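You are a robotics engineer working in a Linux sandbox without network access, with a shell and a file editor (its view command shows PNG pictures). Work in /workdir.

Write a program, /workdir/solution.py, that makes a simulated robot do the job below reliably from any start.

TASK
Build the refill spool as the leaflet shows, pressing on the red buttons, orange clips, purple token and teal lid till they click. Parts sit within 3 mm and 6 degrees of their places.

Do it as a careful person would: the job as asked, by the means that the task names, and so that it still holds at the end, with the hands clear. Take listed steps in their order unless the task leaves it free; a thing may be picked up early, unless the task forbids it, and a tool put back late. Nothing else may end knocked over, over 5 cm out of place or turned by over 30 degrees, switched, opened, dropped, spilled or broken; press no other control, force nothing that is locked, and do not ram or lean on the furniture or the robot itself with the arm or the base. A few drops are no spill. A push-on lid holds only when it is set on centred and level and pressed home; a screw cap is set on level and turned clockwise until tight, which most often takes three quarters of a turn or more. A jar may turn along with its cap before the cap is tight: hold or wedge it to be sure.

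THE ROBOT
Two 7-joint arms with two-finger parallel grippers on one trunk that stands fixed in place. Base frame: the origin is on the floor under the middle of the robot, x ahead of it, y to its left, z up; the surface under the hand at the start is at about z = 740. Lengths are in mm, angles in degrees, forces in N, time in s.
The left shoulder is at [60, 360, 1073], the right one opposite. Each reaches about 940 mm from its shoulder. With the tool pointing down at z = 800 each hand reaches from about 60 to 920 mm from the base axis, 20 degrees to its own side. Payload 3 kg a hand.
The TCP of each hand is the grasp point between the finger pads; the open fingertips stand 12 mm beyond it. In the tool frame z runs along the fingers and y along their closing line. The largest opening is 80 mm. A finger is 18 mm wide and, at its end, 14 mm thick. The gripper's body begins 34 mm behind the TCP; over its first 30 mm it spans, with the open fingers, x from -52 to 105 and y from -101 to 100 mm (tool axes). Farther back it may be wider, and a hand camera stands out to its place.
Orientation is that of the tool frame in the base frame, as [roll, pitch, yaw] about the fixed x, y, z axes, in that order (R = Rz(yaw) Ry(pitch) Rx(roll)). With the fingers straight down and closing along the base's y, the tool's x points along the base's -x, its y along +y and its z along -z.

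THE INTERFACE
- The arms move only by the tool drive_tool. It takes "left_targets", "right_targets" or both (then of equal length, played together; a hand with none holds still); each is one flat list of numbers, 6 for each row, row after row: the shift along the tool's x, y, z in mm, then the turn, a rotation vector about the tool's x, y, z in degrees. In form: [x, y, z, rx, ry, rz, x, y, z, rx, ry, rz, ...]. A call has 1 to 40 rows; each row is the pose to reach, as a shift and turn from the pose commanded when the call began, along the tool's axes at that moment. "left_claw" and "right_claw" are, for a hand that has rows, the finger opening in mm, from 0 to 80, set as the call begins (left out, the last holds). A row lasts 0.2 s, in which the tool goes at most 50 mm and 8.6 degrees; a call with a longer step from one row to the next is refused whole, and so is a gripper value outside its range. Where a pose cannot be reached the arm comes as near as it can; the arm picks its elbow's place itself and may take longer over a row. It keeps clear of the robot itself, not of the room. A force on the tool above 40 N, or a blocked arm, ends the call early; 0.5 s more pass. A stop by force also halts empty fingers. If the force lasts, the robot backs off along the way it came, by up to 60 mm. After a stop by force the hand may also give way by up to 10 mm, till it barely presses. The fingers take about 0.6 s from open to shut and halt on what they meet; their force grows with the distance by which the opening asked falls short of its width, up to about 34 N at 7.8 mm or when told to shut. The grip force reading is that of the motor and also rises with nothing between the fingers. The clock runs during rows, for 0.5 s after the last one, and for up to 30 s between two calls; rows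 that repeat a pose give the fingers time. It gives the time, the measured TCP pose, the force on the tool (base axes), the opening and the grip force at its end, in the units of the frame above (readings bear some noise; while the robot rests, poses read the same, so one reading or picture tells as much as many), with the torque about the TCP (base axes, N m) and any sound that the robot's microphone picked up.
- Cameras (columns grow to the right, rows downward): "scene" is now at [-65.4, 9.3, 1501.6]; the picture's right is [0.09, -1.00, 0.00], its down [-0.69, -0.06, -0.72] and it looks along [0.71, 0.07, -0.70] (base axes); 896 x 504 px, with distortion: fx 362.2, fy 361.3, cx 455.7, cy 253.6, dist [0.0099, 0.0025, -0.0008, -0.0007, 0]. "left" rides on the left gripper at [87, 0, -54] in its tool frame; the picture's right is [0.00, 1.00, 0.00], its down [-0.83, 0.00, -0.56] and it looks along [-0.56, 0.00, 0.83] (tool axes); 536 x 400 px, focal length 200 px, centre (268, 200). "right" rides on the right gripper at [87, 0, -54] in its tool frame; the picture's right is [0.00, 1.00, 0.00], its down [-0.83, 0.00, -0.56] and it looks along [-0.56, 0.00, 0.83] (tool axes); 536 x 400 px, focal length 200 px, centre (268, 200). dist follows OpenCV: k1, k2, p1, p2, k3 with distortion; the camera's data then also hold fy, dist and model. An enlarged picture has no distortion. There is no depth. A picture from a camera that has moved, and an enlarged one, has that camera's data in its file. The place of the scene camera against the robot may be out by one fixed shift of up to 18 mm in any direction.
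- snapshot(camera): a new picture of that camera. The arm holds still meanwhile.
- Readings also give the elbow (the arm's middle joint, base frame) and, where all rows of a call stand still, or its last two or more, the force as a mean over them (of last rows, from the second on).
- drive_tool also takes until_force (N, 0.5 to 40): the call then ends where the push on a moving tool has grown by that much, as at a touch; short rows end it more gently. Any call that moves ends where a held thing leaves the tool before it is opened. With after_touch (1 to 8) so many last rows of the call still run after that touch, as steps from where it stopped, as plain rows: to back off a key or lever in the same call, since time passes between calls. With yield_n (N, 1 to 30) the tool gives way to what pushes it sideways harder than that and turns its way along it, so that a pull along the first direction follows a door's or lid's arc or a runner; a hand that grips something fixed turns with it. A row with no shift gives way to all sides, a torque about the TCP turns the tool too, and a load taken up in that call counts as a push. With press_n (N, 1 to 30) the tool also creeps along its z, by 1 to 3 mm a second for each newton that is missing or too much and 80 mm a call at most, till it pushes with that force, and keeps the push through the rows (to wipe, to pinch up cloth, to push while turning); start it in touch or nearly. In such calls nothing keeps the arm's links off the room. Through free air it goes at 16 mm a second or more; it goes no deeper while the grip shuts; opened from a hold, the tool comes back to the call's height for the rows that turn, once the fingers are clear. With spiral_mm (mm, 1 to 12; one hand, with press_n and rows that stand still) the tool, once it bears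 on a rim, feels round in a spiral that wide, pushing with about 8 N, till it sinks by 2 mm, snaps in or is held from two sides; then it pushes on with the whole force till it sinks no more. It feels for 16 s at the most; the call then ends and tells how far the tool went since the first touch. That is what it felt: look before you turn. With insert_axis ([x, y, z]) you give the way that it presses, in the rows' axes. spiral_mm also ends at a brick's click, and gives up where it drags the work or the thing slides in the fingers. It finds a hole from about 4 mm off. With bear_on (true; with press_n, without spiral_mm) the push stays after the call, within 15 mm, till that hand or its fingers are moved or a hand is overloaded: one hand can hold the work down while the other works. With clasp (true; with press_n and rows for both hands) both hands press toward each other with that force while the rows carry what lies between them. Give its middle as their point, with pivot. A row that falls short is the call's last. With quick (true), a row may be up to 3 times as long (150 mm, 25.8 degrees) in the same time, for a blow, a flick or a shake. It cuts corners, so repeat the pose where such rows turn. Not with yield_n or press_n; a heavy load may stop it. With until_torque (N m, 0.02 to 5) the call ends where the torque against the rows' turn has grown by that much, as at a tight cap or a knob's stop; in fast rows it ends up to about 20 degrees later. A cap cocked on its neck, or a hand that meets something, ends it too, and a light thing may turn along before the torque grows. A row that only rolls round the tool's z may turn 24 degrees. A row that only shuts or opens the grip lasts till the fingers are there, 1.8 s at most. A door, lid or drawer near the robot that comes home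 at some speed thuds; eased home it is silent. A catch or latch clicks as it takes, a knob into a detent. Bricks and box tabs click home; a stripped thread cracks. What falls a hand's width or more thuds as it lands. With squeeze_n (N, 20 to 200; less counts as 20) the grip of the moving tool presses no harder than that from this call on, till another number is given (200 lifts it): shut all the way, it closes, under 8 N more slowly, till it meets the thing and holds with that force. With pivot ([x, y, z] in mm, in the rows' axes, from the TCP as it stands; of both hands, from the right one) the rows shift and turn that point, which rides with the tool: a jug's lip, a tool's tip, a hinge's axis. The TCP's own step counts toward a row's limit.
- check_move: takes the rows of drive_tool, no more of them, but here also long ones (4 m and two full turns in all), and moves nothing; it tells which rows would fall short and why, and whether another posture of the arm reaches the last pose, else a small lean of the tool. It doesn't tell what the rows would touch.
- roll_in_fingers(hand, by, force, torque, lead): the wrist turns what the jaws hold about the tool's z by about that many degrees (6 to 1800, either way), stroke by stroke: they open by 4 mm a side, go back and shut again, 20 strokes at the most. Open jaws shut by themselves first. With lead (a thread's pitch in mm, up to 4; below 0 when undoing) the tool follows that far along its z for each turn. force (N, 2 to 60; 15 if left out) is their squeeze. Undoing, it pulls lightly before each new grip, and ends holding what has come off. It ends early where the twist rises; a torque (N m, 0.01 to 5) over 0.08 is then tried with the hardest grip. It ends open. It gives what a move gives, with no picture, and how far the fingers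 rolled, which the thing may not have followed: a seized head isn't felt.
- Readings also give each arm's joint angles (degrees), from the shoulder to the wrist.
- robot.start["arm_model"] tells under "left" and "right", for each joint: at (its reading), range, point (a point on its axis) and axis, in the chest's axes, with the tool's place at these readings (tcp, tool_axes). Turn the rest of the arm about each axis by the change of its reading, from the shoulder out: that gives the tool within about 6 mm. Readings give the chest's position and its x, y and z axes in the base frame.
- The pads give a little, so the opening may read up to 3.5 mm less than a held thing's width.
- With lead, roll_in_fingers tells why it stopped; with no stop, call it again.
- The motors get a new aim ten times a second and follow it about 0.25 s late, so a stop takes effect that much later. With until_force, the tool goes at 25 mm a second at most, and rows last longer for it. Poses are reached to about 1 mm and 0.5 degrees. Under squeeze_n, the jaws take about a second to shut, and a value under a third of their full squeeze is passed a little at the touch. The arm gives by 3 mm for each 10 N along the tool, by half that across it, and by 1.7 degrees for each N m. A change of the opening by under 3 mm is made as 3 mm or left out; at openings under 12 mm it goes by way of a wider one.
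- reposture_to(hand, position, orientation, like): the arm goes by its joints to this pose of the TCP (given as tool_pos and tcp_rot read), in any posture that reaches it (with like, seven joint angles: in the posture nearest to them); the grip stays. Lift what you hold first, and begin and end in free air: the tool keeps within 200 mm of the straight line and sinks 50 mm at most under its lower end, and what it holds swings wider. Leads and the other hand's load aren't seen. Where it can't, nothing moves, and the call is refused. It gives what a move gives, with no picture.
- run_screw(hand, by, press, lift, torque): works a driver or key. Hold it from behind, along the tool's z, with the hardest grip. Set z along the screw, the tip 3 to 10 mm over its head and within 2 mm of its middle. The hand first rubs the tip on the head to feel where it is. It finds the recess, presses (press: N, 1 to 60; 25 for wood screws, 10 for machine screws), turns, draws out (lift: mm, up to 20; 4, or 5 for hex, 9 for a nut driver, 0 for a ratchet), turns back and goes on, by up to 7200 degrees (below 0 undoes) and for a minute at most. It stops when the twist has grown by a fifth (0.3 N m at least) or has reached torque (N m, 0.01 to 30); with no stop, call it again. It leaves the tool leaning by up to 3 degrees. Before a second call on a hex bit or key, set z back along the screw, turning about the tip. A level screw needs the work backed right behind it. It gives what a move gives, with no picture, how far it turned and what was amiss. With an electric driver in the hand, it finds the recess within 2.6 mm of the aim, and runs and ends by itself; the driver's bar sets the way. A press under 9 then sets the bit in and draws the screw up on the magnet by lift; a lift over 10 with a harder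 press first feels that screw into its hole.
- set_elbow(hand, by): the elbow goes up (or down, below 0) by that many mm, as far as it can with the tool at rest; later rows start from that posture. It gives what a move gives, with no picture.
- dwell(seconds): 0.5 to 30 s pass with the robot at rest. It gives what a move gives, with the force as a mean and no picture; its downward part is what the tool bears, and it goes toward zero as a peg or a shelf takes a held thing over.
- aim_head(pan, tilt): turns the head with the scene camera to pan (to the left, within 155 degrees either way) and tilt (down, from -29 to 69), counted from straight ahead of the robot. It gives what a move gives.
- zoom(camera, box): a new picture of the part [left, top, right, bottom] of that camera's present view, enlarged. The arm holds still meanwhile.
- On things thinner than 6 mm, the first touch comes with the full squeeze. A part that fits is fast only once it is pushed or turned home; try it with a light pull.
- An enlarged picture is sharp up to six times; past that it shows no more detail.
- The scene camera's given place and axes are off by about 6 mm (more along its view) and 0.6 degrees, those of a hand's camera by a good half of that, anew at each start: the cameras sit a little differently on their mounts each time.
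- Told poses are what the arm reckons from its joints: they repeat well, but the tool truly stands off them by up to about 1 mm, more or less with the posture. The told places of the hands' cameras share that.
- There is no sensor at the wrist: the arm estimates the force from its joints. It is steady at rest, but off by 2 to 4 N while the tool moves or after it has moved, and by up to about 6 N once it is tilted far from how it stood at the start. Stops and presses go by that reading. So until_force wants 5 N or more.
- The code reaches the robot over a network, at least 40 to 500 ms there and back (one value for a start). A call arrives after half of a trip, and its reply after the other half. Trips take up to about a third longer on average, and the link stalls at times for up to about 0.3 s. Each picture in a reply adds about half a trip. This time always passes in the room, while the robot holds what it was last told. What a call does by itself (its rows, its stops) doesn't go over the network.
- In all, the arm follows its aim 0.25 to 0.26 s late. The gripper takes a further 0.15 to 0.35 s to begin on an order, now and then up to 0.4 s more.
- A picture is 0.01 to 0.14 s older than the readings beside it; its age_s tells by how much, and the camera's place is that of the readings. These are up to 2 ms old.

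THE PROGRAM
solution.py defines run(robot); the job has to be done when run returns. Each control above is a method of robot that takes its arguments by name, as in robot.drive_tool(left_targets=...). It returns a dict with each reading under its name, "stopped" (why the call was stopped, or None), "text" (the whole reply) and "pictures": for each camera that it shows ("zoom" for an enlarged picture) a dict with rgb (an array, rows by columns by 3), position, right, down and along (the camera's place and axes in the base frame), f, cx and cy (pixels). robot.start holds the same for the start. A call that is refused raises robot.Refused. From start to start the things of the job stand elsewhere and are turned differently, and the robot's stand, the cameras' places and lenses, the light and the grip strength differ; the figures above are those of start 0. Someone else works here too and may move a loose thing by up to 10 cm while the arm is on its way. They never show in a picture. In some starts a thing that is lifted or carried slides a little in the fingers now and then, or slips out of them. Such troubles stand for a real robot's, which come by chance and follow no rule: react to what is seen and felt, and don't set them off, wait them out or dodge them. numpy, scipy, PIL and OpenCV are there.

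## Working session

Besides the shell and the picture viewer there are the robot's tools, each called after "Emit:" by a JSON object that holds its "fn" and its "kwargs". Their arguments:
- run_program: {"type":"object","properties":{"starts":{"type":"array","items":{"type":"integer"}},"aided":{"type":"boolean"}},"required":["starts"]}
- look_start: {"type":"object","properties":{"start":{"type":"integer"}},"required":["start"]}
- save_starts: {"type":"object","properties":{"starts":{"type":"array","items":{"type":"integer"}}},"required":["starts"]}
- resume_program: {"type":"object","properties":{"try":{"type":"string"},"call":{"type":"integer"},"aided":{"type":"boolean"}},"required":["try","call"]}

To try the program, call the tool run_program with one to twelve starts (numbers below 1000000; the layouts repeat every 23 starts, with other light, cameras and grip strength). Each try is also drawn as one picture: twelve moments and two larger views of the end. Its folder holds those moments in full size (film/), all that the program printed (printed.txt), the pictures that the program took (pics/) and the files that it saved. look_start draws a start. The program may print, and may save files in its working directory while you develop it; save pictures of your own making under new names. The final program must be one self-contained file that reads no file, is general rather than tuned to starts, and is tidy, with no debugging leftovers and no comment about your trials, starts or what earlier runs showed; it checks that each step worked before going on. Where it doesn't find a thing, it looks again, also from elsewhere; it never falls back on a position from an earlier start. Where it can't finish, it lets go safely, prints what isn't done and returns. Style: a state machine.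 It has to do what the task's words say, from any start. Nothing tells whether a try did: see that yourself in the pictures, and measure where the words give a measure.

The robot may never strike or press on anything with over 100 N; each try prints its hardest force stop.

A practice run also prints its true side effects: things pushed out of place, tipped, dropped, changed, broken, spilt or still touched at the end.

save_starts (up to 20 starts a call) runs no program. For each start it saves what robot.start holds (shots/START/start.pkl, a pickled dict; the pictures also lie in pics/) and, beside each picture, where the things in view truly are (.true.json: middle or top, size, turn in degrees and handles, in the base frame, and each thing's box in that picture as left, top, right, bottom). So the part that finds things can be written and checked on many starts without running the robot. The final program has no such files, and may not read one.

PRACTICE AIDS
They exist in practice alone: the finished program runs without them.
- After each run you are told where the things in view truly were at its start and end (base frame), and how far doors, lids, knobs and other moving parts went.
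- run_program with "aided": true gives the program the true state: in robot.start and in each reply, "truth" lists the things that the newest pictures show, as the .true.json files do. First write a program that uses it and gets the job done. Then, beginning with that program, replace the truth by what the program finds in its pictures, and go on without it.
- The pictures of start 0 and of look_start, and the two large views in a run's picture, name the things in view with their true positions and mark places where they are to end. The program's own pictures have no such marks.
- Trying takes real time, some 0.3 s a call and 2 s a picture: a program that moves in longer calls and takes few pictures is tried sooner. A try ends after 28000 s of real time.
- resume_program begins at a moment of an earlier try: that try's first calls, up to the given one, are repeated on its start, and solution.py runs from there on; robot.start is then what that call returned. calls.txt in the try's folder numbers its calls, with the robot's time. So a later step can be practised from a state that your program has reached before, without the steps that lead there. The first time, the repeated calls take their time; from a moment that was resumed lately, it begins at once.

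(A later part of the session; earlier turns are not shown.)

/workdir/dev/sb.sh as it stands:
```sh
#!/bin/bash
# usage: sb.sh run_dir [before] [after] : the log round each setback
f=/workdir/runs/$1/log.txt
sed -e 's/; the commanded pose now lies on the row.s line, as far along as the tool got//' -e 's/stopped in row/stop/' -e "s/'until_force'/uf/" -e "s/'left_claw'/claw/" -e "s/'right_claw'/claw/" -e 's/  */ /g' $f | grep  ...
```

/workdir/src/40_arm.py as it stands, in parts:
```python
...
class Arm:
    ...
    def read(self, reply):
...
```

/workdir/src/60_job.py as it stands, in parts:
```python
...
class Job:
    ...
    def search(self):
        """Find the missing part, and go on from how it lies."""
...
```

Emit:
{"fn": "run_program", "kwargs": {"starts": [76,74,78,56,57,92,93,94,95,96,97,98]}}

```text
start 76: the program ran to its end; ended at 982 s after 567 calls; force stops 0; side effects: none; picture: runs/028_start76/film.png
truly, at the start (base frame, mm): post flange middle [822.0, 107.0, 771.0], turned -95.0 degrees; hub stave middle [649.0, 184.0, 763.0], turned -97.0 degrees; hub stave middle [669.0, 254.0, 763.0], turned -109.0 degrees; hub stave middle [613.0, 360.0, 763.0], turned -77.0 degrees; hub stave middle [627.0, 434.0, 763.0], turned -61.0 degrees; refill coil middle [811.0, 330.0, 762.0], turned -108.0 degrees; collar flange middle [829.0, -122.0, 748.0], turned -96.0 degrees; drier sleeve middle [773.0, 510.0, 771.0], turned -80.0 degrees; silica gel cartridge middle [852.0, 509.0, 766.0], turned -106.0 degrees; lock button middle [613.0, 92.0, 746.0], turned -70.0 degrees; lock button middle [584.0, 13.0, 746.0], turned -59.0 degrees; lock button middle [635.0, 25.0, 746.0], turned -55.0 degrees; lock button middle [697.0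, -111.0, 746.0], turned -94.0 degrees; vented lid middle [873.0, -300.0, 746.0], turned -88.0 degrees; strand clip middle [698.0, -255.0, 746.0], turned -52.0 degrees; strand clip middle [661.0, -162.0, 746.0], turned -54.0 degrees
truly, at the end (base frame, mm): post flange middle [722.0, 44.0, 771.0], turned -64.0 degrees; hub stave middle [706.0, 77.0, 767.0], turned 115.0 degrees; hub stave middle [689.0, 27.0, 767.0], turned -155.0 degrees; hub stave middle [738.0, 11.0, 767.0], turned -64.0 degrees; hub stave middle [756.0, 60.0, 767.0], turned 26.0 degrees; refill coil middle [722.0, 44.0, 766.0], turned -154.0 degrees; collar flange middle [721.0, 44.0, 798.0], turned -64.0 degrees; drier sleeve middle [721.0, 44.0, 785.0], turned -86.0 degrees; silica gel cartridge middle [722.0, 43.0, 785.0], turned -126.0 degrees; lock button middle [704.0, 80.0, 801.0], turned -90.0 degrees; lock button middle [739.0, 8.0, 801.0], turned 13.0 degrees; lock button middle [758.0, 61.0, 801.0], turned -30.0 degrees; lock button middle [686.0, 26.0, 801.0], turned -128.0 degrees; vented lid middle [721.0, 44.0, 819.0], turned -64.0 degrees; strand clip middle [690.0, 110.0, 801.0], turned -62.0 degrees; strand clip middle [753.0, -21.0, 801.0], turned -65.0 degrees
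fitted 16 of 16

start 74: the program ran to its end; ended at 1112 s after 701 calls; force stops 0; side effects: none; picture: runs/028_start74/film.png
truly, at the start (base frame, mm): post flange middle [787.0, 117.0, 771.0], turned -99.0 degrees; hub stave middle [617.0, 247.0, 763.0], turned -93.0 degrees; hub stave middle [637.0, 173.0, 763.0], turned -63.0 degrees; hub stave middle [613.0, 332.0, 763.0], turned -71.0 degrees; hub stave middle [647.0, 480.0, 763.0], turned -100.0 degrees; refill coil middle [805.0, 324.0, 762.0], turned -79.0 degrees; collar flange middle [786.0, -151.0, 748.0], turned -93.0 degrees; drier sleeve middle [755.0, 486.0, 771.0], turned -61.0 degrees; silica gel cartridge middle [858.0, 524.0, 766.0], turned -90.0 degrees; lock button middle [650.0, -20.0, 746.0], turned -89.0 degrees; lock button middle [721.0, -33.0, 746.0], turned -66.0 degrees; lock button middle [659.0, 38.0, 746.0], turned -111.0 degrees; lock button middle [588.0, -154.0, 746.0], turned -57.0 degrees; vented lid middle [932.0, -248.0, 746.0], turned -88.0 degrees; strand clip middle [665.0, -143.0, 746.0], turned -81.0 degrees; strand clip middle [629.0, -281.0, 746.0], turned -58.0 degrees
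truly, at the end (base frame, mm): post flange middle [702.0, 86.0, 771.0], turned -94.0 degrees; hub stave middle [665.0, 89.0, 767.0], turned 177.0 degrees; hub stave middle [705.0, 123.0, 767.0], turned 84.0 degrees; hub stave middle [739.0, 83.0, 767.0], turned -3.0 degrees; hub stave middle [699.0, 49.0, 767.0], turned -94.0 degrees; refill coil middle [701.0, 85.0, 766.0], turned -93.0 degrees; collar flange middle [702.0, 87.0, 798.0], turned -94.0 degrees; drier sleeve middle [703.0, 86.0, 785.0], turned -66.0 degrees; silica gel cartridge middle [703.0, 86.0, 784.0], turned -143.0 degrees; lock button middle [742.0, 83.0, 801.0], turned -137.0 degrees; lock button middle [705.0, 126.0, 801.0], turned -57.0 degrees; lock button middle [662.0, 89.0, 801.0], turned -160.0 degrees; lock button middle [699.0, 46.0, 801.0], turned -61.0 degrees; vented lid middle [703.0, 86.0, 819.0], turned -94.0 degrees; strand clip middle [697.0, 14.0, 801.0], turned -95.0 degrees; strand clip middle [708.0, 159.0, 801.0], turned -92.0 degrees
Setback: the hub stave does not go into its place
Setback: the hub stave does not go into its place
fitted 16 of 16

start 78: the program ran to its end; ended at 825 s after 539 calls; force stops 0; side effects: none; picture: runs/028_start78/film.png
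truly, at the start (base frame, mm): post flange middle [775.0, 109.0, 771.0], turned -102.0 degrees; hub stave middle [604.0, 246.0, 763.0], turned -100.0 degrees; hub stave middle [603.0, 296.0, 763.0], turned -90.0 degrees; hub stave middle [630.0, 369.0, 763.0], turned -76.0 degrees; hub stave middle [612.0, 443.0, 763.0], turned -67.0 degrees; refill coil middle [780.0, 332.0, 762.0], turned -111.0 degrees; collar flange middle [826.0, -150.0, 748.0], turned -89.0 degrees; drier sleeve middle [700.0, 492.0, 771.0], turned -69.0 degrees; silica gel cartridge middle [925.0, 393.0, 766.0], turned -108.0 degrees; lock button middle [598.0, 175.0, 746.0], turned -101.0 degrees; lock button middle [656.0, -90.0, 746.0], turned -69.0 degrees; lock button middle [610.0, -52.0, 746.0], turned -125.0 degrees; lock button middle [617.0, -98.0, 746.0], turned -119.0 degrees; vented lid middle [735.0, -338.0, 746.0], turned -96.0 degrees; strand clip middle [595.0, -167.0, 746.0], turned -111.0 degrees; strand clip middle [643.0, -229.0, 746.0], turned -74.0 degrees
truly, at the end (base frame, mm): post flange middle [711.0, 45.0, 771.0], turned -74.0 degrees; hub stave middle [701.0, 81.0, 767.0], turned 105.0 degrees; hub stave middle [746.0, 56.0, 767.0], turned 16.0 degrees; hub stave middle [676.0, 36.0, 767.0], turned -164.0 degrees; hub stave middle [721.0, 10.0, 767.0], turned -74.0 degrees; refill coil middle [710.0, 45.0, 766.0], turned -164.0 degrees; collar flange middle [712.0, 45.0, 798.0], turned -74.0 degrees; drier sleeve middle [711.0, 45.0, 785.0], turned -68.0 degrees; silica gel cartridge middle [712.0, 45.0, 784.0], turned -107.0 degrees; lock button middle [722.0, 7.0, 801.0], turned -100.0 degrees; lock button middle [700.0, 84.0, 801.0], turned -64.0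 degrees; lock button middle [750.0, 56.0, 801.0], turned 176.0 degrees; lock button middle [673.0, 34.0, 801.0], turned -147.0 degrees; vented lid middle [711.0, 45.0, 819.0], turned -73.0 degrees; strand clip middle [691.0, 115.0, 801.0], turned -73.0 degrees; strand clip middle [732.0, -25.0, 801.0], turned -74.0 degrees
fitted 16 of 16

start 56: the program ran to its end; ended at 946 s after 588 calls; force stops 0; side effects: none; picture: runs/028_start56/film.png
truly, at the start (base frame, mm): post flange middle [783.0, 130.0, 771.0], turned -92.0 degrees; hub stave middle [614.0, 172.0, 763.0], turned -89.0 degrees; hub stave middle [627.0, 303.0, 763.0], turned -102.0 degrees; hub stave middle [721.0, 439.0, 763.0], turned -95.0 degrees; hub stave middle [656.0, 372.0, 763.0], turned -60.0 degrees; refill coil middle [847.0, 348.0, 762.0], turned -89.0 degrees; collar flange middle [762.0, -127.0, 748.0], turned -106.0 degrees; drier sleeve middle [735.0, 525.0, 771.0], turned -96.0 degrees; silica gel cartridge middle [825.0, 471.0, 766.0], turned -105.0 degrees; lock button middle [598.0, 132.0, 746.0], turned -74.0 degrees; lock button middle [622.0, 3.0, 746.0], turned -111.0 degrees; lock button middle [624.0, 46.0, 746.0], turned -105.0 degrees; lock button middle [603.0, -139.0, 746.0], turned -54.0 degrees; vented lid middle [903.0, -303.0, 746.0], turned -88.0 degrees; strand clip middle [595.0, -199.0, 746.0], turned -74.0 degrees; strand clip middle [763.0, -301.0, 746.0], turned -59.0 degrees
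truly, at the end (base frame, mm): post flange middle [710.0, 60.0, 771.0], turned -62.0 degrees; hub stave middle [692.0, 93.0, 767.0], turned 117.0 degrees; hub stave middle [677.0, 43.0, 767.0], turned -152.0 degrees; hub stave middle [742.0, 77.0, 767.0], turned 29.0 degrees; hub stave middle [727.0, 27.0, 767.0], turned -62.0 degrees; refill coil middle [709.0, 59.0, 766.0], turned -62.0 degrees; collar flange middle [710.0, 60.0, 798.0], turned -62.0 degrees; drier sleeve middle [710.0, 60.0, 785.0], turned -97.0 degrees; silica gel cartridge middle [711.0, 59.0, 784.0], turned -105.0 degrees; lock button middle [745.0, 79.0, 801.0], turned -165.0 degrees; lock button middle [674.0, 41.0, 801.0], turned -128.0 degrees; lock button middle [729.0, 25.0, 801.0], turned -77.0 degrees; lock button middle [691.0, 95.0, 801.0], turned -55.0 degrees; vented lid middle [710.0, 60.0, 819.0], turned -62.0 degrees; strand clip middle [745.0, -4.0, 801.0], turned -62.0 degrees; strand clip middle [675.0, 124.0, 801.0], turned -61.0 degrees
fitted 16 of 16

start 57: the program ran to its end; ended at 1009 s after 626 calls; force stops 0; side effects: none; picture: runs/028_start57/film.png
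truly, at the start (base frame, mm): post flange middle [764.0, 91.0, 771.0], turned -112.0 degrees; hub stave middle [614.0, 254.0, 763.0], turned -112.0 degrees; hub stave middle [596.0, 313.0, 763.0], turned -84.0 degrees; hub stave middle [722.0, 444.0, 763.0], turned -88.0 degrees; hub stave middle [649.0, 361.0, 763.0], turned -93.0 degrees; refill coil middle [787.0, 329.0, 762.0], turned -96.0 degrees; collar flange middle [803.0, -145.0, 748.0], turned -85.0 degrees; drier sleeve middle [731.0, 508.0, 771.0], turned -117.0 degrees; silica gel cartridge middle [936.0, 501.0, 766.0], turned -117.0 degrees; lock button middle [593.0, 132.0, 746.0], turned -97.0 degrees; lock button middle [591.0, 72.0, 746.0], turned -68.0 degrees; lock button middle [595.0, -11.0, 746.0], turned -115.0 degrees; lock button middle [621.0, -144.0, 746.0], turned -120.0 degrees; vented lid middle [896.0, -327.0, 746.0], turned -70.0 degrees; strand clip middle [586.0, -228.0, 746.0], turned -115.0 degrees; strand clip middle [673.0, -199.0, 746.0], turned -113.0 degrees
truly, at the end (base frame, mm): post flange middle [710.0, 90.0, 771.0], turned -113.0 degrees; hub stave middle [696.0, 56.0, 767.0], turned -115.0 degrees; hub stave middle [744.0, 76.0, 767.0], turned -23.0 degrees; hub stave middle [725.0, 124.0, 767.0], turned 66.0 degrees; hub stave middle [676.0, 105.0, 767.0], turned 156.0 degrees; refill coil middle [710.0, 89.0, 766.0], turned -114.0 degrees; collar flange middle [710.0, 90.0, 798.0], turned -114.0 degrees; drier sleeve middle [711.0, 91.0, 785.0], turned -113.0 degrees; silica gel cartridge middle [711.0, 90.0, 784.0], turned -122.0 degrees; lock button middle [674.0, 106.0, 801.0], turned -90.0 degrees; lock button middle [747.0, 74.0, 801.0], turned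 -91.0 degrees; lock button middle [726.0, 127.0, 801.0], turned -124.0 degrees; lock button middle [694.0, 53.0, 801.0], turned -113.0 degrees; vented lid middle [711.0, 91.0, 819.0], turned -54.0 degrees; strand clip middle [740.0, 157.0, 801.0], turned -114.0 degrees; strand clip middle [680.0, 23.0, 801.0], turned -115.0 degrees
Setback: the post flange is not where it was seen
Setback: a part has slipped out of the left hand
Setback: a part has slipped out of the left hand
fitted 16 of 16

start 92: the program ran to its end; ended at 951 s after 577 calls; force stops 0; side effects: none; picture: runs/028_start92/film.png
truly, at the start (base frame, mm): post flange middle [796.0, 93.0, 771.0], turned -66.0 degrees; hub stave middle [725.0, 250.0, 763.0], turned -71.0 degrees; hub stave middle [658.0, 315.0, 763.0], turned -89.0 degrees; hub stave middle [637.0, 256.0, 763.0], turned -97.0 degrees; hub stave middle [689.0, 406.0, 763.0], turned -74.0 degrees; refill coil middle [877.0, 329.0, 762.0], turned -92.0 degrees; collar flange middle [768.0, -144.0, 748.0], turned -79.0 degrees; drier sleeve middle [697.0, 506.0, 771.0], turned -104.0 degrees; silica gel cartridge middle [753.0, 347.0, 766.0], turned -80.0 degrees; lock button middle [629.0, 82.0, 746.0], turned -85.0 degrees; lock button middle [582.0, 109.0, 746.0], turned -96.0 degrees; lock button middle [621.0, -56.0, 746.0], turned -130.0 degrees; lock button middle [639.0, 2.0, 746.0], turned -60.0 degrees; vented lid middle [910.0, -300.0, 746.0], turned -74.0 degrees; strand clip middle [603.0, -215.0, 746.0], turned -81.0 degrees; strand clip middle [608.0, -255.0, 746.0], turned -99.0 degrees
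truly, at the end (base frame, mm): post flange middle [724.0, 51.0, 771.0], turned -63.0 degrees; hub stave middle [741.0, 18.0, 767.0], turned -64.0 degrees; hub stave middle [708.0, 85.0, 767.0], turned 116.0 degrees; hub stave middle [691.0, 35.0, 767.0], turned -153.0 degrees; hub stave middle [757.0, 68.0, 767.0], turned 26.0 degrees; refill coil middle [725.0, 51.0, 766.0], turned -62.0 degrees; collar flange middle [724.0, 52.0, 798.0], turned -64.0 degrees; drier sleeve middle [725.0, 52.0, 785.0], turned -107.0 degrees; silica gel cartridge middle [725.0, 51.0, 784.0], turned -83.0 degrees; lock button middle [760.0, 69.0, 801.0], turned -29.0 degrees; lock button middle [706.0, 87.0, 801.0], turned -119.0 degrees; lock button middle [742.0, 16.0, 801.0], turned -88.0 degrees; lock button middle [688.0, 34.0, 801.0], turned -78.0 degrees; vented lid middle [725.0, 52.0, 819.0], turned -64.0 degrees; strand clip middle [756.0, -14.0, 801.0], turned -64.0 degrees; strand clip middle [692.0, 117.0, 801.0], turned -63.0 degrees
fitted 16 of 16

start 93: the program ran to its end; ended at 1208 s after 684 calls; force stops 0; side effects: none; picture: runs/028_start93/film.png
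truly, at the start (base frame, mm): post flange middle [791.0, 96.0, 771.0], turned -91.0 degrees; hub stave middle [629.0, 231.0, 763.0], turned -67.0 degrees; hub stave middle [636.0, 292.0, 763.0], turned -69.0 degrees; hub stave middle [631.0, 348.0, 763.0], turned -70.0 degrees; hub stave middle [675.0, 477.0, 763.0], turned -73.0 degrees; refill coil middle [790.0, 310.0, 762.0], turned -59.0 degrees; collar flange middle [783.0, -117.0, 748.0], turned -86.0 degrees; drier sleeve middle [801.0, 485.0, 771.0], turned -72.0 degrees; silica gel cartridge middle [895.0, 516.0, 766.0], turned -95.0 degrees; lock button middle [669.0, 48.0, 746.0], turned -83.0 degrees; lock button middle [656.0, -79.0, 746.0], turned -118.0 degrees; lock button middle [609.0, -79.0, 746.0], turned -89.0 degrees; lock button middle [653.0, -41.0, 746.0], turned -56.0 degrees; vented lid middle [922.0, -306.0, 746.0], turned -92.0 degrees; strand clip middle [695.0, -254.0, 746.0], turned -84.0 degrees; strand clip middle [615.0, -163.0, 746.0], turned -76.0 degrees
truly, at the end (base frame, mm): post flange middle [705.0, 75.0, 771.0], turned -66.0 degrees; hub stave middle [739.0, 90.0, 767.0], turned 24.0 degrees; hub stave middle [720.0, 41.0, 767.0], turned -68.0 degrees; hub stave middle [691.0, 109.0, 767.0], turned 112.0 degrees; hub stave middle [671.0, 61.0, 767.0], turned -156.0 degrees; refill coil middle [705.0, 75.0, 766.0], turned -66.0 degrees; collar flange middle [705.0, 75.0, 798.0], turned -68.0 degrees; drier sleeve middle [705.0, 75.0, 785.0], turned -81.0 degrees; lock button middle [721.0, 39.0, 801.0], turned -45.0 degrees; lock button middle [689.0, 112.0, 801.0], turned -110.0 degrees; lock button middle [668.0, 59.0, 801.0], turned -107.0 degrees; lock button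 middle [742.0, 91.0, 801.0], turned -94.0 degrees; vented lid middle [705.0, 75.0, 819.0], turned -67.0 degrees; strand clip middle [733.0, 8.0, 801.0], turned -68.0 degrees; strand clip middle [677.0, 143.0, 801.0], turned -67.0 degrees; colour token middle [640.0, 49.0, 800.0], turned -119.0 degrees
Setback: the hub stave does not go into its place
Setback: the lock button is not where it was seen
fitted 16 of 16

start 94: the program ran to its end; ended at 840 s after 532 calls; force stops 0; side effects: none; picture: runs/028_start94/film.png
truly, at the start (base frame, mm): post flange middle [800.0, 81.0, 771.0], turned -78.0 degrees; hub stave middle [608.0, 161.0, 763.0], turned -78.0 degrees; hub stave middle [632.0, 287.0, 763.0], turned -78.0 degrees; hub stave middle [617.0, 350.0, 763.0], turned -89.0 degrees; hub stave middle [611.0, 438.0, 763.0], turned -60.0 degrees; refill coil middle [773.0, 307.0, 762.0], turned -81.0 degrees; collar flange middle [805.0, -141.0, 748.0], turned -95.0 degrees; drier sleeve middle [727.0, 508.0, 771.0], turned -118.0 degrees; silica gel cartridge middle [821.0, 482.0, 766.0], turned -103.0 degrees; lock button middle [661.0, 75.0, 746.0], turned -114.0 degrees; lock button middle [654.0, -55.0, 746.0], turned -66.0 degrees; lock button middle [671.0, -101.0, 746.0], turned -61.0 degrees; lock button middle [592.0, -55.0, 746.0], turned -75.0 degrees; vented lid middle [815.0, -312.0, 746.0], turned -58.0 degrees; strand clip middle [714.0, -266.0, 746.0], turned -126.0 degrees; strand clip middle [603.0, -248.0, 746.0], turned -93.0 degrees
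truly, at the end (base frame, mm): post flange middle [721.0, 45.0, 771.0], turned -62.0 degrees; hub stave middle [754.0, 62.0, 767.0], turned 28.0 degrees; hub stave middle [704.0, 78.0, 767.0], turned 117.0 degrees; hub stave middle [688.0, 28.0, 767.0], turned -152.0 degrees; hub stave middle [738.0, 13.0, 767.0], turned -62.0 degrees; refill coil middle [721.0, 44.0, 766.0], turned -61.0 degrees; collar flange middle [721.0, 45.0, 798.0], turned -62.0 degrees; drier sleeve middle [721.0, 45.0, 785.0], turned -121.0 degrees; silica gel cartridge middle [721.0, 44.0, 784.0], turned -107.0 degrees; lock button middle [702.0, 80.0, 801.0], turned -132.0 degrees; lock button middle [756.0, 64.0, 801.0], turned -84.0 degrees; lock button middle [739.0, 10.0, 801.0], turned -34.0 degrees; lock button middle [685.0, 26.0, 801.0], turned -93.0 degrees; vented lid middle [721.0, 45.0, 819.0], turned -63.0 degrees; strand clip middle [687.0, 109.0, 801.0], turned -62.0 degrees; strand clip middle [755.0, -20.0, 801.0], turned -63.0 degrees
fitted 16 of 16

start 95: the program ran to its end; ended at 1152 s after 639 calls; force stops 0; side effects: none; picture: runs/028_start95/film.png
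truly, at the start (base frame, mm): post flange middle [793.0, 67.0, 771.0], turned -86.0 degrees; hub stave middle [666.0, 225.0, 763.0], turned -91.0 degrees; hub stave middle [713.0, 349.0, 763.0], turned -54.0 degrees; hub stave middle [602.0, 372.0, 763.0], turned -101.0 degrees; hub stave middle [678.0, 439.0, 763.0], turned -104.0 degrees; refill coil middle [849.0, 291.0, 762.0], turned -85.0 degrees; collar flange middle [819.0, -141.0, 748.0], turned -88.0 degrees; drier sleeve middle [802.0, 517.0, 771.0], turned -68.0 degrees; silica gel cartridge middle [892.0, 490.0, 766.0], turned -100.0 degrees; lock button middle [600.0, 136.0, 746.0], turned -82.0 degrees; lock button middle [590.0, -28.0, 746.0], turned -92.0 degrees; lock button middle [677.0, -163.0, 746.0], turned -116.0 degrees; lock button middle [623.0, -45.0, 746.0], turned -61.0 degrees; vented lid middle [923.0, -296.0, 746.0], turned -88.0 degrees; strand clip middle [701.0, -270.0, 746.0], turned -99.0 degrees; strand clip middle [658.0, -287.0, 746.0], turned -82.0 degrees
truly, at the end (base frame, mm): post flange middle [727.0, 47.0, 771.0], turned -61.0 degrees; hub stave middle [746.0, 15.0, 767.0], turned -61.0 degrees; hub stave middle [760.0, 65.0, 767.0], turned 30.0 degrees; hub stave middle [709.0, 79.0, 767.0], turned 119.0 degrees; hub stave middle [695.0, 29.0, 767.0], turned -151.0 degrees; refill coil middle [727.0, 46.0, 766.0], turned -60.0 degrees; collar flange middle [727.0, 47.0, 798.0], turned -61.0 degrees; drier sleeve middle [727.0, 48.0, 785.0], turned -68.0 degrees; silica gel cartridge middle [726.0, 49.0, 784.0], turned -100.0 degrees; lock button middle [708.0, 82.0, 801.0], turned -83.0 degrees; lock button middle [747.0, 12.0, 801.0], turned -154.0 degrees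; lock button middle [692.0, 27.0, 801.0], turned -117.0 degrees; lock button middle [762.0, 66.0, 801.0], turned -107.0 degrees; vented lid middle [727.0, 48.0, 819.0], turned -60.0 degrees; strand clip middle [762.0, -16.0, 801.0], turned -62.0 degrees; strand clip middle [691.0, 111.0, 801.0], turned -61.0 degrees
Setback: the hub stave does not go into its place
Setback: the vented lid has been moved
fitted 16 of 16

start 96: the program ran to its end; ended at 1311 s after 807 calls; force stops 0; side effects: none; picture: runs/028_start96/film.png
truly, at the start (base frame, mm): post flange middle [794.0, 88.0, 771.0], turned -99.0 degrees; hub stave middle [646.0, 186.0, 763.0], turned -69.0 degrees; hub stave middle [625.0, 258.0, 763.0], turned -75.0 degrees; hub stave middle [653.0, 336.0, 763.0], turned -103.0 degrees; hub stave middle [674.0, 477.0, 763.0], turned -115.0 degrees; refill coil middle [859.0, 292.0, 762.0], turned -87.0 degrees; collar flange middle [782.0, -138.0, 748.0], turned -102.0 degrees; drier sleeve middle [758.0, 440.0, 771.0], turned -126.0 degrees; silica gel cartridge middle [868.0, 522.0, 766.0], turned -94.0 degrees; lock button middle [631.0, 65.0, 746.0], turned -85.0 degrees; lock button middle [643.0, 2.0, 746.0], turned -83.0 degrees; lock button middle [649.0, -141.0, 746.0], turned -66.0 degrees; lock button middle [605.0, -59.0, 746.0], turned -78.0 degrees; vented lid middle [796.0, -343.0, 746.0], turned -60.0 degrees; strand clip middle [705.0, -275.0, 746.0], turned -113.0 degrees; strand clip middle [661.0, -299.0, 746.0], turned -60.0 degrees
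truly, at the end (base frame, mm): post flange middle [715.0, 45.0, 771.0], turned -71.0 degrees; hub stave middle [703.0, 81.0, 767.0], turned 108.0 degrees; hub stave middle [749.0, 57.0, 767.0], turned 18.0 degrees; hub stave middle [727.0, 11.0, 767.0], turned -72.0 degrees; hub stave middle [679.0, 34.0, 767.0], turned -161.0 degrees; refill coil middle [714.0, 45.0, 766.0], turned -72.0 degrees; collar flange middle [714.0, 46.0, 798.0], turned -71.0 degrees; drier sleeve middle [713.0, 46.0, 785.0], turned -121.0 degrees; silica gel cartridge middle [713.0, 46.0, 784.0], turned -110.0 degrees; lock button middle [753.0, 58.0, 801.0], turned -37.0 degrees; lock button middle [727.0, 7.0, 801.0], turned -65.0 degrees; lock button middle [677.0, 33.0, 801.0], turned -81.0 degrees; lock button middle [702.0, 83.0, 801.0], turned -45.0 degrees; vented lid middle [713.0, 46.0, 819.0], turned -71.0 degrees; strand clip middle [737.0, -23.0, 801.0], turned -72.0 degrees; strand clip middle [690.0, 115.0, 801.0], turned -71.0 degrees
Setback: the hub stave does not go into its place
Setback: the hub stave does not go into its place
Setback: the hub stave does not go into its place
fitted 16 of 16

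start 97: the program ran to its end; ended at 980 s after 608 calls; force stops 0; side effects: none; picture: runs/028_start97/film.png
truly, at the start (base frame, mm): post flange middle [787.0, 117.0, 771.0], turned -99.0 degrees; hub stave middle [617.0, 247.0, 763.0], turned -93.0 degrees; hub stave middle [637.0, 173.0, 763.0], turned -63.0 degrees; hub stave middle [613.0, 332.0, 763.0], turned -71.0 degrees; hub stave middle [647.0, 480.0, 763.0], turned -100.0 degrees; refill coil middle [805.0, 324.0, 762.0], turned -79.0 degrees; collar flange middle [786.0, -151.0, 748.0], turned -93.0 degrees; drier sleeve middle [755.0, 486.0, 771.0], turned -61.0 degrees; lock button middle [650.0, -20.0, 746.0], turned -89.0 degrees; lock button middle [721.0, -33.0, 746.0], turned -66.0 degrees; lock button middle [659.0, 38.0, 746.0], turned -111.0 degrees; lock button middle [588.0, -154.0, 746.0], turned -57.0 degrees; vented lid middle [932.0, -248.0, 746.0], turned -88.0 degrees; strand clip middle [665.0, -143.0, 746.0], turned -81.0 degrees; strand clip middle [629.0, -281.0, 746.0], turned -58.0 degrees; colour token middle [717.0, -285.0, 745.0], turned -63.0 degrees
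truly, at the end (base frame, mm): post flange middle [711.0, 89.0, 771.0], turned -98.0 degrees; hub stave middle [674.0, 94.0, 767.0], turned 171.0 degrees; hub stave middle [716.0, 125.0, 767.0], turned 83.0 degrees; hub stave middle [747.0, 84.0, 767.0], turned -7.0 degrees; hub stave middle [706.0, 52.0, 767.0], turned -98.0 degrees; refill coil middle [711.0, 88.0, 766.0], turned -98.0 degrees; collar flange middle [710.0, 88.0, 798.0], turned -98.0 degrees; drier sleeve middle [710.0, 88.0, 785.0], turned -69.0 degrees; lock button middle [750.0, 83.0, 801.0], turned -23.0 degrees; lock button middle [671.0, 94.0, 801.0], turned 2.0 degrees; lock button middle [716.0, 128.0, 801.0], turned -104.0 degrees; lock button middle [705.0, 49.0, 801.0], turned -65.0 degrees; vented lid middle [710.0, 88.0, 819.0], turned -98.0 degrees; strand clip middle [700.0, 16.0, 801.0], turned -98.0 degrees; strand clip middle [721.0, 160.0, 801.0], turned -97.0 degrees; colour token middle [641.0, 98.0, 800.0], turned -71.0 degrees
Setback: the lock button has been moved
fitted 16 of 16

start 98: the program ran to its end; ended at 1009 s after 587 calls; force stops 0; side effects: none; picture: runs/028_start98/film.png
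truly, at the start (base frame, mm): post flange middle [778.0, 82.0, 771.0], turned -90.0 degrees; hub stave middle [622.0, 237.0, 763.0], turned -83.0 degrees; hub stave middle [639.0, 184.0, 763.0], turned -86.0 degrees; hub stave middle [650.0, 310.0, 763.0], turned -78.0 degrees; hub stave middle [641.0, 456.0, 763.0], turned -112.0 degrees; refill coil middle [795.0, 339.0, 762.0], turned -108.0 degrees; collar flange middle [786.0, -138.0, 748.0], turned -104.0 degrees; drier sleeve middle [830.0, 526.0, 771.0], turned -61.0 degrees; silica gel cartridge middle [948.0, 398.0, 766.0], turned -97.0 degrees; lock button middle [628.0, 116.0, 746.0], turned -94.0 degrees; lock button middle [598.0, 20.0, 746.0], turned -74.0 degrees; lock button middle [656.0, 34.0, 746.0], turned -108.0 degrees; lock button middle [644.0, -111.0, 746.0], turned -101.0 degrees; vented lid middle [868.0, -321.0, 746.0], turned -60.0 degrees; strand clip middle [620.0, -159.0, 746.0], turned -88.0 degrees; strand clip middle [606.0, -215.0, 746.0], turned -94.0 degrees
truly, at the end (base frame, mm): post flange middle [722.0, 43.0, 771.0], turned -61.0 degrees; hub stave middle [754.0, 61.0, 767.0], turned 29.0 degrees; hub stave middle [739.0, 10.0, 767.0], turned -61.0 degrees; hub stave middle [704.0, 75.0, 767.0], turned 119.0 degrees; hub stave middle [689.0, 25.0, 767.0], turned -152.0 degrees; refill coil middle [721.0, 43.0, 766.0], turned -151.0 degrees; collar flange middle [722.0, 42.0, 798.0], turned -61.0 degrees; drier sleeve middle [722.0, 42.0, 785.0], turned -62.0 degrees; silica gel cartridge middle [723.0, 41.0, 785.0], turned -99.0 degrees; lock button middle [741.0, 8.0, 801.0], turned -110.0 degrees; lock button middle [687.0, 23.0, 801.0], turned -74.0 degrees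; lock button middle [757.0, 62.0, 801.0], turned -50.0 degrees; lock button middle [702.0, 78.0, 801.0], turned -88.0 degrees; vented lid middle [722.0, 42.0, 819.0], turned -61.0 degrees; strand clip middle [687.0, 106.0, 801.0], turned -61.0 degrees; strand clip middle [757.0, -22.0, 801.0], turned -58.0 degrees
fitted 16 of 16
```

```bash
cd /workdir && grep -c "does not go into" runs/02[4-8]*/log.txt | grep -v ":0"; P="does not go into" W=170 dev/sb.sh 028_start93 42 12
```

```text
runs/025_start50/log.txt:1
runs/028_start74/log.txt:2
runs/028_start93/log.txt:1
runs/028_start95/log.txt:1
runs/028_start96/log.txt:3
 #118 t230 l n4 [730.2 40.9 826.7] yaw-151.4 F [0.3 0.4 0.2] w 15.3 el1200 
 #119 t232 l n4 [731.2 40.7 842.7] yaw-151.4 F [1.2 1.3 1.3] w 15.3 el1207 
 #120 t235 l n33 {uf: 10} [731.1 40.9 822.3] yaw-151.4 F [-1.1 0. 0.5] w 15.3 el1197 stop 15 (left hand): FORCE
 #121 t237 l n23 {uf: 10} [731.1 40.9 822.3] yaw-151.4 F [-0.4 0.5 0.4] w 15.3 el1197 stop 4 (left hand): FORCE
 #122 t238 l n4 [730.8 41. 826.5] yaw-151.4 F [0.6 1. 1.6] w 15.3 el1200 
 #123 t240 l n4 [730.1 42.1 842.9] yaw-151.4 F [ 1. 2. -0.3] w 15.3 el1209 
 #124 t244 l n33 {uf: 10} [730.4 41.6 822.1] yaw-151.4 F [-2.4 0.2 1.4] w 15.3 el1198 stop 14 (left hand): FORCE
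 #125 t245 l n23 {uf: 10} [730.4 41.5 822.1] yaw-151.4 F [-1.4 0.5 0.5] w 15.3 el1198 stop 4 (left hand): FORCE
 #126 t247 l n4 [730.3 41.7 826.9] yaw-151.4 F [-0.1 1.8 -0.2] w 15.3 el1201 
 #127 t248 l n4 [729.7 40.9 843. ] yaw-151.4 F [0.1 0.5 2. ] w 15.3 el1209 
 #128 t252 l n33 {uf: 10} [730. 41.4 822.4] yaw-151.8 F [0.8 2.2 2.4] w 15.3 el1199 stop 15 (left hand): FORCE
 #129 t254 l n23 {uf: 10} [729.8 41.2 822.3] yaw-151.8 F [0.3 2.3 2.3] w 15.3 el1199 stop 5 (left hand): FORCE
 #130 t255 l n4 [728.6 40.9 827.1] yaw-151.8 F [-0.6 0.7 2.1] w 15.3 el1203 
 #131 t257 l n4 [729.9 39.3 842.4] yaw-151.8 F [-0.3 1.4 1.2] w 15.3 el1209 
 #132 t260 l n33 {uf: 10} [730. 39.6 822.1] yaw-151.8 F [-1.9 0.1 2.4] w 15.3 el1199 stop 14 (left hand): FORCE
 #133 t262 l n23 {uf: 10} [730.1 39.6 822.1] yaw-151.7 F [-1. 0.5 2. ] w 15.3 el1198 stop 4 (left hand): FORCE
 #134 t263 l n4 [729.8 39.8 826.9] yaw-151.8 F [-0.2 0.9 0.8] w 15.3 el1201 
 #135 t265 l n4 [731.9 40.7 842.2] yaw-151.8 F [0. 1.1 2.1] w 15.3 el1207 
 #136 t268 l n33 {uf: 10} [732. 39.9 822.5] yaw-151.8 F [-0.4 1. 1.9] w 15.3 el1197 stop 14 (left hand): FORCE
 #137 t270 l n23 {uf: 10} [731.7 40. 822.3] yaw-151.6 F [0. 1. 1.6] w 15.3 el1197 stop 5 (left hand): FORCE
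 #138 t272 l n4 [731.9 40.2 826.9] yaw-151.6 F [-0.8 1.3 1.1] w 15.3 el1199 
 #139 t273 l n4 [731.7 42.2 842.4] yaw-151.6 F [ 0.3 0.6 -0.5] w 15.3 el1208 
 #140 t277 l n33 {uf: 10} [730.8 42.4 822.2] yaw-151.6 F [-0.6 -0.8 0.9] w 15.3 el1199 stop 14 (left hand): FORCE
 #141 t278 l n23 {uf: 10} [730.7 42.4 822.2] yaw-151.6 F [-0.2 -0.4 0.8] w 15.3 el1199 stop 4 (left hand): FORCE
 #142 t280 l n4 [730.7 42.5 826.4] yaw-151.6 F [-0.2 -0.7 0.4] w 15.3 el1201 
 #143 t281 l n4 [729.4 42.6 842.7] yaw-151.6 F [1.5 0.4 1. ] w 15.3 el1211 
 #144 t285 l n33 {uf: 10} [730.2 42.4 822.3] yaw-151.5 F [0. 1.5 2.3] w 15.3 el1200 stop 15 (left hand): FORCE
 #145 t287 l n23 {uf: 10} [730.3 42.4 822.2] yaw-151.4 F [0.5 3.1 3.7] w 15.3 el1200 stop 4 (left hand): FORCE
 #146 t288 l n4 [728.8 42.1 826.8] yaw-151.4 F [0.7 1. 1.8] w 15.3 el1203 
 #147 t290 l n4 [728. 40.8 842.4] yaw-151.4 F [0.1 1.5 1.4] w 15.3 el1211 
 #148 t293 l n33 {uf: 10} [728.2 40.7 825.3] yaw-151.4 F [-0.1 0.2 2.7] w 15.3 el1202 stop 13 (left hand): FORCE
 #149 t295 l n24 {uf: 10} [728.2 40.7 825.3] yaw-151.4 F [-0.4 1.1 2.8] w 15.3 el1202 stop 4 (left hand): FORCE
 #150 t296 l n4 [728.1 41. 830. ] yaw-151.4 F [-0.1 1.2 0.8] w 15.3 el1205 
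 #151 t298 l n4 [729.1 39.3 842.7] yaw-151.9 F [1.1 1.3 0.1] w 15.3 el1210 
 #152 t300 l n33 {uf: 10} [729.5 39.3 837. ] yaw-151.9 F [-1.7 1.7 1.6] w 15.3 el1207 stop 6 (left hand): FORCE
 #153 t303 l n30 {uf: 10} [729.9 39.5 822. ] yaw-151.5 F [1.7 3.9 3.6] w 15.3 el1200 stop 13 (left hand): FORCE
 #154 t305 l n23 {uf: 10} [729.8 39.3 821.7] yaw-151.5 F [-0.2 2.4 1.6] w 15.3 el1198 stop 5 (left hand): FORCE
 #155 t306 l n4 [728.7 39.4 826. ] yaw-151.5 F [-0.8 3.1 1.2] w 15.3 el1201 
 #156 t308 l n4 [731.5 39. 842.7] yaw-151.5 F [0.4 0.9 0. ] w 15.3 el1207 
 #157 t312 l n33 {uf: 10} [730.7 39.2 821.8] yaw-151.4 F [-0.6 2.8 2.3] w 15.3 el1197 stop 14 (left hand): FORCE
 #158 t313 l n22 {uf: 10} [730.6 39.2 821.8] yaw-151.4 F [-0.3 3.6 3.2] w 15.3 el1197 stop 4 (left hand): FORCE
 #159 t315 l n4 [730.7 38.9 826.2] yaw-151.5 F [-1. 1.7 0.9] w 15.3 el1200 
 SETBACK the hub stave does not go into its place
== recover #159 t315 hub stave
 #160 t316 r n0 {'seconds': 0.5} [ 380.4 -550.3 999.3] yaw180.0 F [ 1.9 -1.6 -2.3] w 24.8 el1392 
 #161 t317 r n0 {'seconds': 0.5} [ 380.4 -550.3 999.3] yaw180.0 F [ 2.2 -1.6 -2.1] w 24.8 el1392 
== set_down #161 t317 hub stave
 route: lift [77. 77. 36. 60. 60. 60. 62. 62. 62.] len 427 of 319 
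 #162 t319 l n5 [731.3 39.1 853.9] yaw-151.5 F [-0.9 2.3 1.7] w 15.3 el1213 
 #163 t325 l n26 [635.3 343. 839. ] yaw-159.6 F [ 0.5 1.8 -0.2] w 15.3 el1323 
 #164 t327 l n6 [634.7 343. 792.1] yaw-159.6 F [-0.8 1. 2.1] w 15.3 el1299 
 #165 t329 l n8 {uf: 8} [634.9 342.9 777. ] yaw-159.6 F [-1.2 1.4 3.8] w 15.3 el1291 
 #166 t331 l n1 {claw: 25.0} [634.8 342.9 777. ] yaw-159.6 F [-0.5 1.5 2. ] w 25.2 el1291 
 #167 t332 l n5 [634.7 343. 816.2] yaw-159.6 F [-0.9 3.3 2.4] w 25.2 el1312 
== survey #167 t332 hub stave
```

```bash
cd /workdir && for r in 028_start93 028_start74 028_start95 028_start96; do echo "=== $r"; python3 - $r <<'E'
import sys,re
L=open(f'/workdir/runs/{sys.argv[1]}/log.txt').read().split('\n')
# each stave fit: plan line, holds, first descents
i=0; out=[]
for i,l in enumerate(L):
    if l.startswith('== fit') and 'stave' in l:
        plan=[x for x in L[:i] if 'plan: ' in x][-1]
        j=i+1
        while not L[j].startswith('=='): j+=1
        seg=L[i-3:j]
        hold=[x for x in seg if 'refine: hub' in x or 'stayed' in x or 'locate: spool' in x]
        zs=[re.search(r'\[ *([\d.]+) +([-\d.]+) +([\d.]+) *\] yaw',x).group(3) for x in seg if "'until_force': 10" in x]
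        print(l[:16],re.sub(r' +',' ',plan[28:150]))
        print('     ',' | '.join(re.sub(r' +',' ',h.strip().replace('refine: hub stave','').replace('locate: ','')) for h in hold))
        print('      z',zs[:8],len(zs),'FAIL' if any('SETBACK' in x for x in seg) else '')
E
done
```

```text
=== 028_start93
== fit #85 t168   [681.39 476.49 740.5 285.89] left grip(-90,-1,0) w15 lean 0+0 -> [674.76 55.01 744.5 209.21] seat=True cost 2.7 
       q0.85 [ 0.87 -0.11 -35.77 87.93 0. -0.96] d [ 0.91 -0.71 0.23 -2.07 0. -0.96] | stayed: q0.84 | stayed: q0.69 | spool q0.97 [710.99 74.15 740.5 -60.89] d [ 1.31 -0.38 0. -0.1 ]
      z ['780.6'] 1 
== fit #109 t211  [636.67 348.38 740.5 289.46] left grip(-90,-1,0) w15 lean 0+0 -> [729.98 39.65 744.5 -61.57] seat=True cost 3.8 
       q0.86 [ 1.43 -0.14 -36. 86.78 0. -0.5 ] d [ 1.05 -0.74 0.3 -3.22 0. -0.5 ] | stayed: q0.87 | stayed: q0.67 | spool q0.97 [711.01 75.17 740.5 -61.59] d [ 0.08 0.34 0. -0.02]
      z ['822.2', '822.2', '822.3', '822.3', '822.1', '822.1', '822.4', '822.3'] 23 FAIL
== fit #179 t352  [633.11 230.69 740.5 292.15] left grip(90,-1,0) w15 lean 0+0 -> [746.19 94.2 744.5 28.41] seat=True cost 4.1 
       q0.72 [ 1.16 -0.13 -35.57 -91.12 0. -0.24] d [ 0.73 0.47 0.43 -1.12 0. -0.24] | stayed: q0.73 | stayed: q0.62 | spool q0.96 [711.15 73.18 740.5 -63.01] d [ 0.14 -1.98 0. -1.43]
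      z ['780.8'] 1 
== fit #204 t394  [641.04 291.41 740.5 290.06] left grip(-90,-1,0) w15 lean 0+0 -> [730.05 37.92 744.5 -63.24] seat=True cost 3.9 
       q0.82 [ -0.17 -0.1 -36.5 88.46 0. -0.31] d [ 0.27 -0.7 0.3 -1.54 0. -0.31] | stayed: q0.82 | stayed: q0.68 | spool q0.97 [712.29 73.29 740.5 -63.3 ] d [ 0.25 -0.34 0. -0.07]
      z ['781.4'] 1 
== fit #228 t435  [636.34 344.33 740.5 283.88] left grip(-90,-1,0) w15 lean 0+0 -> [694.36 109.48 744.5 116.68] seat=True cost 4.5 
       q0.84 [ 0.71 -0.04 -35.71 87.9 0. -0.39] d [ 0.34 -0.64 0.29 -2.1 0. -0.39] | stayed: q0.85 | stayed: q0.64 | spool q0.93 [712.18 73.93 740.5 -63.31] d [-0.15 0.19 0. 0.01]
      z ['780.7'] 1 
=== 028_start74
== fit #86 t154   [644.46 479.67 740.3 258.88] left grip(-90,-1,0) w15 lean 0+0 -> [704.86 50.59 744.3 -97.98] seat=True cost 2.3 
       q0.81 [ 0.72 0.81 -36.42 90.87 0. -0.49] d [ 0.66 0.21 0.38 0.87 0. -0.49] | stayed: q0.80 | stayed: q0.69 | spool q0.96 [708.95 89.51 740.3 -97.3 ] d [-1.45 -0.69 0. 0.68]
      z ['780.9'] 1 
== fit #110 t192  [616.2 244.49 740.3 267.01] left grip(-90,-1,0) w15 lean 0+0 -> [669.18 94.53 744.3 172.66] seat=True cost 2.9 
       q0.81 [ 0.53 0.75 -36.18 92.44 0. -1.08] d [ 0.7 0.15 0.42 2.44 0. -1.08] | stayed: q0.81 | stayed: q0.66 | spool q0.93 [709.34 90.01 740.3 -97.36] d [ 0.48 0.59 0. -0.01]
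      z ['780.6'] 1 
== fit #134 t231  [613.21 330.66 740.3 289. ] left grip(90,-1,0) w15 lean 0+0 -> [747.82 85.32 744.3 -7.2 ] seat=True cost 3.9 
       q0.78 [ 0.34 0.97 -35.38 -87.25 0. -0.59] d [ 0.57 1.57 0.52 2.75 0. -0.59] | stayed: q0.81 | stayed: q0.60 | spool q0.90 [707.96 89.16 740.3 -97.13] d [-0.18 -1.17 0. 0.08]
      z ['780.'] 1 
== fit #159 t272  [638.63 172.04 740.3 293.38] left grip(90,-1,0) w15 lean 0+0 -> [711.54 129.52 744.3 83.2 ] seat=True cost 5.1 
       q0.28 [ 3.24 0.09 -34.66 -89.71 0. -0.78] d [ 2.84 0.69 1.74 0.29 0. -0.78] | stayed: q0.06 | stayed: q0.03 | spool q0.93 [707.76 89.65 740.3 -96.85] d [ 0.95 -0.15 0. -0.06]
      z ['821.9', '821.8', '822.', '822.', '822.1', '822.1', '822.3', '822.'] 22 FAIL
== fit #228 t399  [639.57 167.75 740.3 -58. ] left grip(90,-1,0) w15 lean 0+0 -> [712.53 129.36 744.3 83.15] seat=True cost 7.8 
       q0.76 [ 1.28 0.89 -35.65 -86.79 0. -0.89] d [ 1.23 1.49 0.55 3.21 0. -0.89] | stayed: q0.78 | stayed: q0.63 | spool q0.94 [705.93 87.47 740.3 -95.65] d [-1.83 -2.18 0. 1.2 ]
      z ['822.1', '822.1', '821.6', '821.6', '821.7', '821.7', '821.9', '821.6'] 23 FAIL
== fit #298 t524  [641.07 165.28 740.3 -50.7 ] left grip(-90,-1,0) w15 lean 0+0 -> [709.87 127.27 744.3 84.35] seat=True cost 10.4 
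       q0.80 [ 0.44 0.27 -35.71 91.44 0. -0.95] d [ 0.49 -0.33 0.19 1.44 0. -0.95] | stayed: q0.79 | stayed: q0.62 | spool q0.95 [703.13 86.35 740.3 -94.23] d [-2.8 -1.12 0. 1.42]
      z ['779.9'] 1 
=== 028_start95
== fit #68 t140   [680.44 438. 740.2 255.06] left grip(-90,-1,0) w15 lean 0+0 -> [691.35 21.68 744.2 213.81] seat=True cost 2.1 
       q0.61 [ -1.74 -0.44 -36.57 88.41 0. 0.31] d [-1.92 -1.04 -0.97 -1.59 0. 0.31] | stayed: q0.60 | stayed: q0.44 | spool q0.97 [725.99 44.24 740.2 -56.39] d [ 1.4 0.31 0. -0.21]
      z ['821.', '821.', '820.6', '815.1', '807.6', '779.9'] 6 
== fit #99 t198   [604.19 372.01 740.2 257.85] left grip(-90,-1,0) w15 lean 0+0 -> [706.62 78.63 744.2 122.23] seat=True cost 3.7 
       q0.77 [ 0.88 -0.42 -35.03 88.26 0. -0.31] d [ 1.07 -1.02 1.17 -1.74 0. -0.31] | stayed: q0.76 | stayed: q0.53 | spool q0.96 [727.23 44.93 740.2 -57.78] d [-0.72 0.14 0. -0.01]
      z ['780.2'] 1 
== fit #124 t247  [717.62 348.42 740.2 306.06] left grip(90,-1,0) w15 lean 0+0 -> [762.23 66.37 744.2 31.46] seat=True cost 4.2 
       q0.81 [ 2.17 -0.26 -35.82 -89.15 0. -0.33] d [ 1.04 0.34 0.48 0.85 0. -0.33] | stayed: q0.81 | stayed: q0.61 | spool q0.96 [728.68 45.92 740.2 -58.49] d [0.58 0.42 0. 0.05]
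      z ['838.4', '780.4'] 2 
== fit #150 t293  [668. 223.9 740.2 268.47] left grip(-90,-1,0) w15 lean 0+0 -> [750.5 12.24 744.2 -58.06] seat=True cost 5.0 
       q0.57 [ -3.49 -0.02 -37.69 89.01 0. 2.21] d [-3.17 -0.62 -1.09 -0.99 0. 2.21] | stayed: q0.58 | stayed: q0.52 | spool q0.94 [729.07 46.5 740.2 -58.12] d [-0.26 0.31 0. -0.05]
      z ['822.3', '822.3', '822.2', '822.2', '822.5', '822.5', '822.3', '822.2'] 22 FAIL
== fit #218 t431  [667.07 222.73 740.2 263.05] left grip(90,-1,0) w15 lean 0+0 -> [750.2 12.53 744.2 -58.12] seat=True cost 8.1 
       q0.86 [ 0.66 0.29 -35.86 -91.84 0. -0.66] d [ 0.92 0.89 0.64 -1.84 0. -0.66] | stayed: q0.86 | stayed: q0.56 | spool q0.97 [729.33 44.63 740.2 -58.61] d [ 0.26 -1.87 0. -0.49]
      z ['780.5'] 1 
=== 028_start96
== fit #101 t184  [675.29 478.23 740.4 242.8 ] left grip(-90,-1,0) w15 lean 0+0 -> [672.31 30.5 744.4 200.69] seat=True cost 2.1 
       q0.78 [ 0.96 -0.98 -35.5 87.5 0. -1.25] d [ 0.93 -1.58 0.5 -2.5 0. -1.25] | stayed: q0.78 | stayed: q0.75 | spool q0.97 [711.77 44.83 740.4 -69.58] d [ 2.04 0.2 0. -0.26]
      z ['780.2', '780.4'] 2 
== fit #126 t225  [655.12 335.86 740.4 255.42] left grip(-90,-1,0) w15 lean 0+0 -> [725.95 8.3 744.4 -70.14] seat=True cost 3.2 
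       q0.86 [ -0.02 -0.63 -35.32 88.93 0. -0.48] d [ 0.57 -1.23 0.38 -1.07 0. -0.48] | stayed: q0.87 | stayed: q0.71 | spool q0.97 [712.53 46.31 740.4 -70.15] d [ 0.17 0.38 0. -0.01]
      z ['780.1'] 1 
== fit #151 t268  [628.76 257.88 740.4 284.38] left grip(90,-1,0) w15 lean 0+0 -> [750.16 60.58 744.4 19.82] seat=True cost 4.0 
       q0.82 [ 1.32 -0.23 -36.29 -90.44 0. -0.46] d [ 1.41 0.37 0.41 -0.44 0. -0.46] | stayed: q0.82 | stayed: q0.57 | spool q0.92 [712.31 46.69 740.4 -70.18] d [-0.22 -0.32 0. 0. ]
      z ['839.', '839.', '839.1', '839.1', '839.1', '839.1', '780.7'] 7 
== fit #188 t328  [649.18 185.87 740.4 290.55] left grip(-90,-1,0) w15 lean 0+0 -> [697.98 84.97 744.4 110.24] seat=True cost 5.7 
       q0.39 [ -1.13 -0.26 -35.94 88.9 0. 1.11] d [-1.14 -0.86 -0.14 -1.1 0. 1.11] | stayed: q0.19 | stayed: q0.21 | spool q0.94 [711.52 47.15 740.4 -69.83] d [-0.3 -0.29 0. -0.07]
      z ['824.4', '824.4', '824.2', '824.2', '824.2', '824.2', '824.3', '822.1'] 23 FAIL
== fit #258 t453  [648.64 181.93 740.4 284.65] left grip(-90,-1,0) w15 lean 0+0 -> [697.73 84.7 744.4 110.17] seat=True cost 8.6 
       q0.40 [ -1.24 -0.24 -36.09 89.08 0. 1.05] d [-1.37 -0.84 -0.29 -0.92 0. 1.05] | stayed: q0.21 | stayed: q0.20 | spool q0.94 [712.21 46.02 740.4 -70.22] d [ 0.69 -1.13 0. -0.39]
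      z ['824.1', '824.1', '824.2', '824.2', '824.2', '824.2', '824.3', '824.3'] 22 FAIL
== fit #327 t578  [647.42 178.29 740.4 278.09] left grip(-90,-1,0) w15 lean 0+0 -> [698.67 83.66 744.4 109.78] seat=True cost 10.8 
       q0.61 [ -1.47 -0.17 -36.72 86.99 0. 0.83] d [-1.36 -0.77 -0.52 -3.01 0. 0.83] | stayed: q0.60 | stayed: q0.53 | spool q0.93 [713. 45.07 740.4 -70.79] d [ 0.79 -0.95 0. -0.57]
      z ['824.5', '824.5', '824.6', '824.6', '824.5', '824.4', '822.5', '822.3'] 22 FAIL
== fit #396 t702  [646.47 175.48 740.4 272.68] left grip(-90,-1,0) w15 lean 0+0 -> [699.84 82.84 744.4 109.21] seat=True cost 13.6 
       q0.90 [ 1.07 -0.55 -35.83 87.15 0. -0.63] d [ 0.7 -1.15 0.47 -2.85 0. -0.63] | stayed: q0.90 | stayed: q0.70 | spool q0.96 [713.98 44.04 740.4 -71.24] d [ 0.98 -1.03 0. -0.45]
      z ['821.6', '801.6', '780.6'] 3 
```

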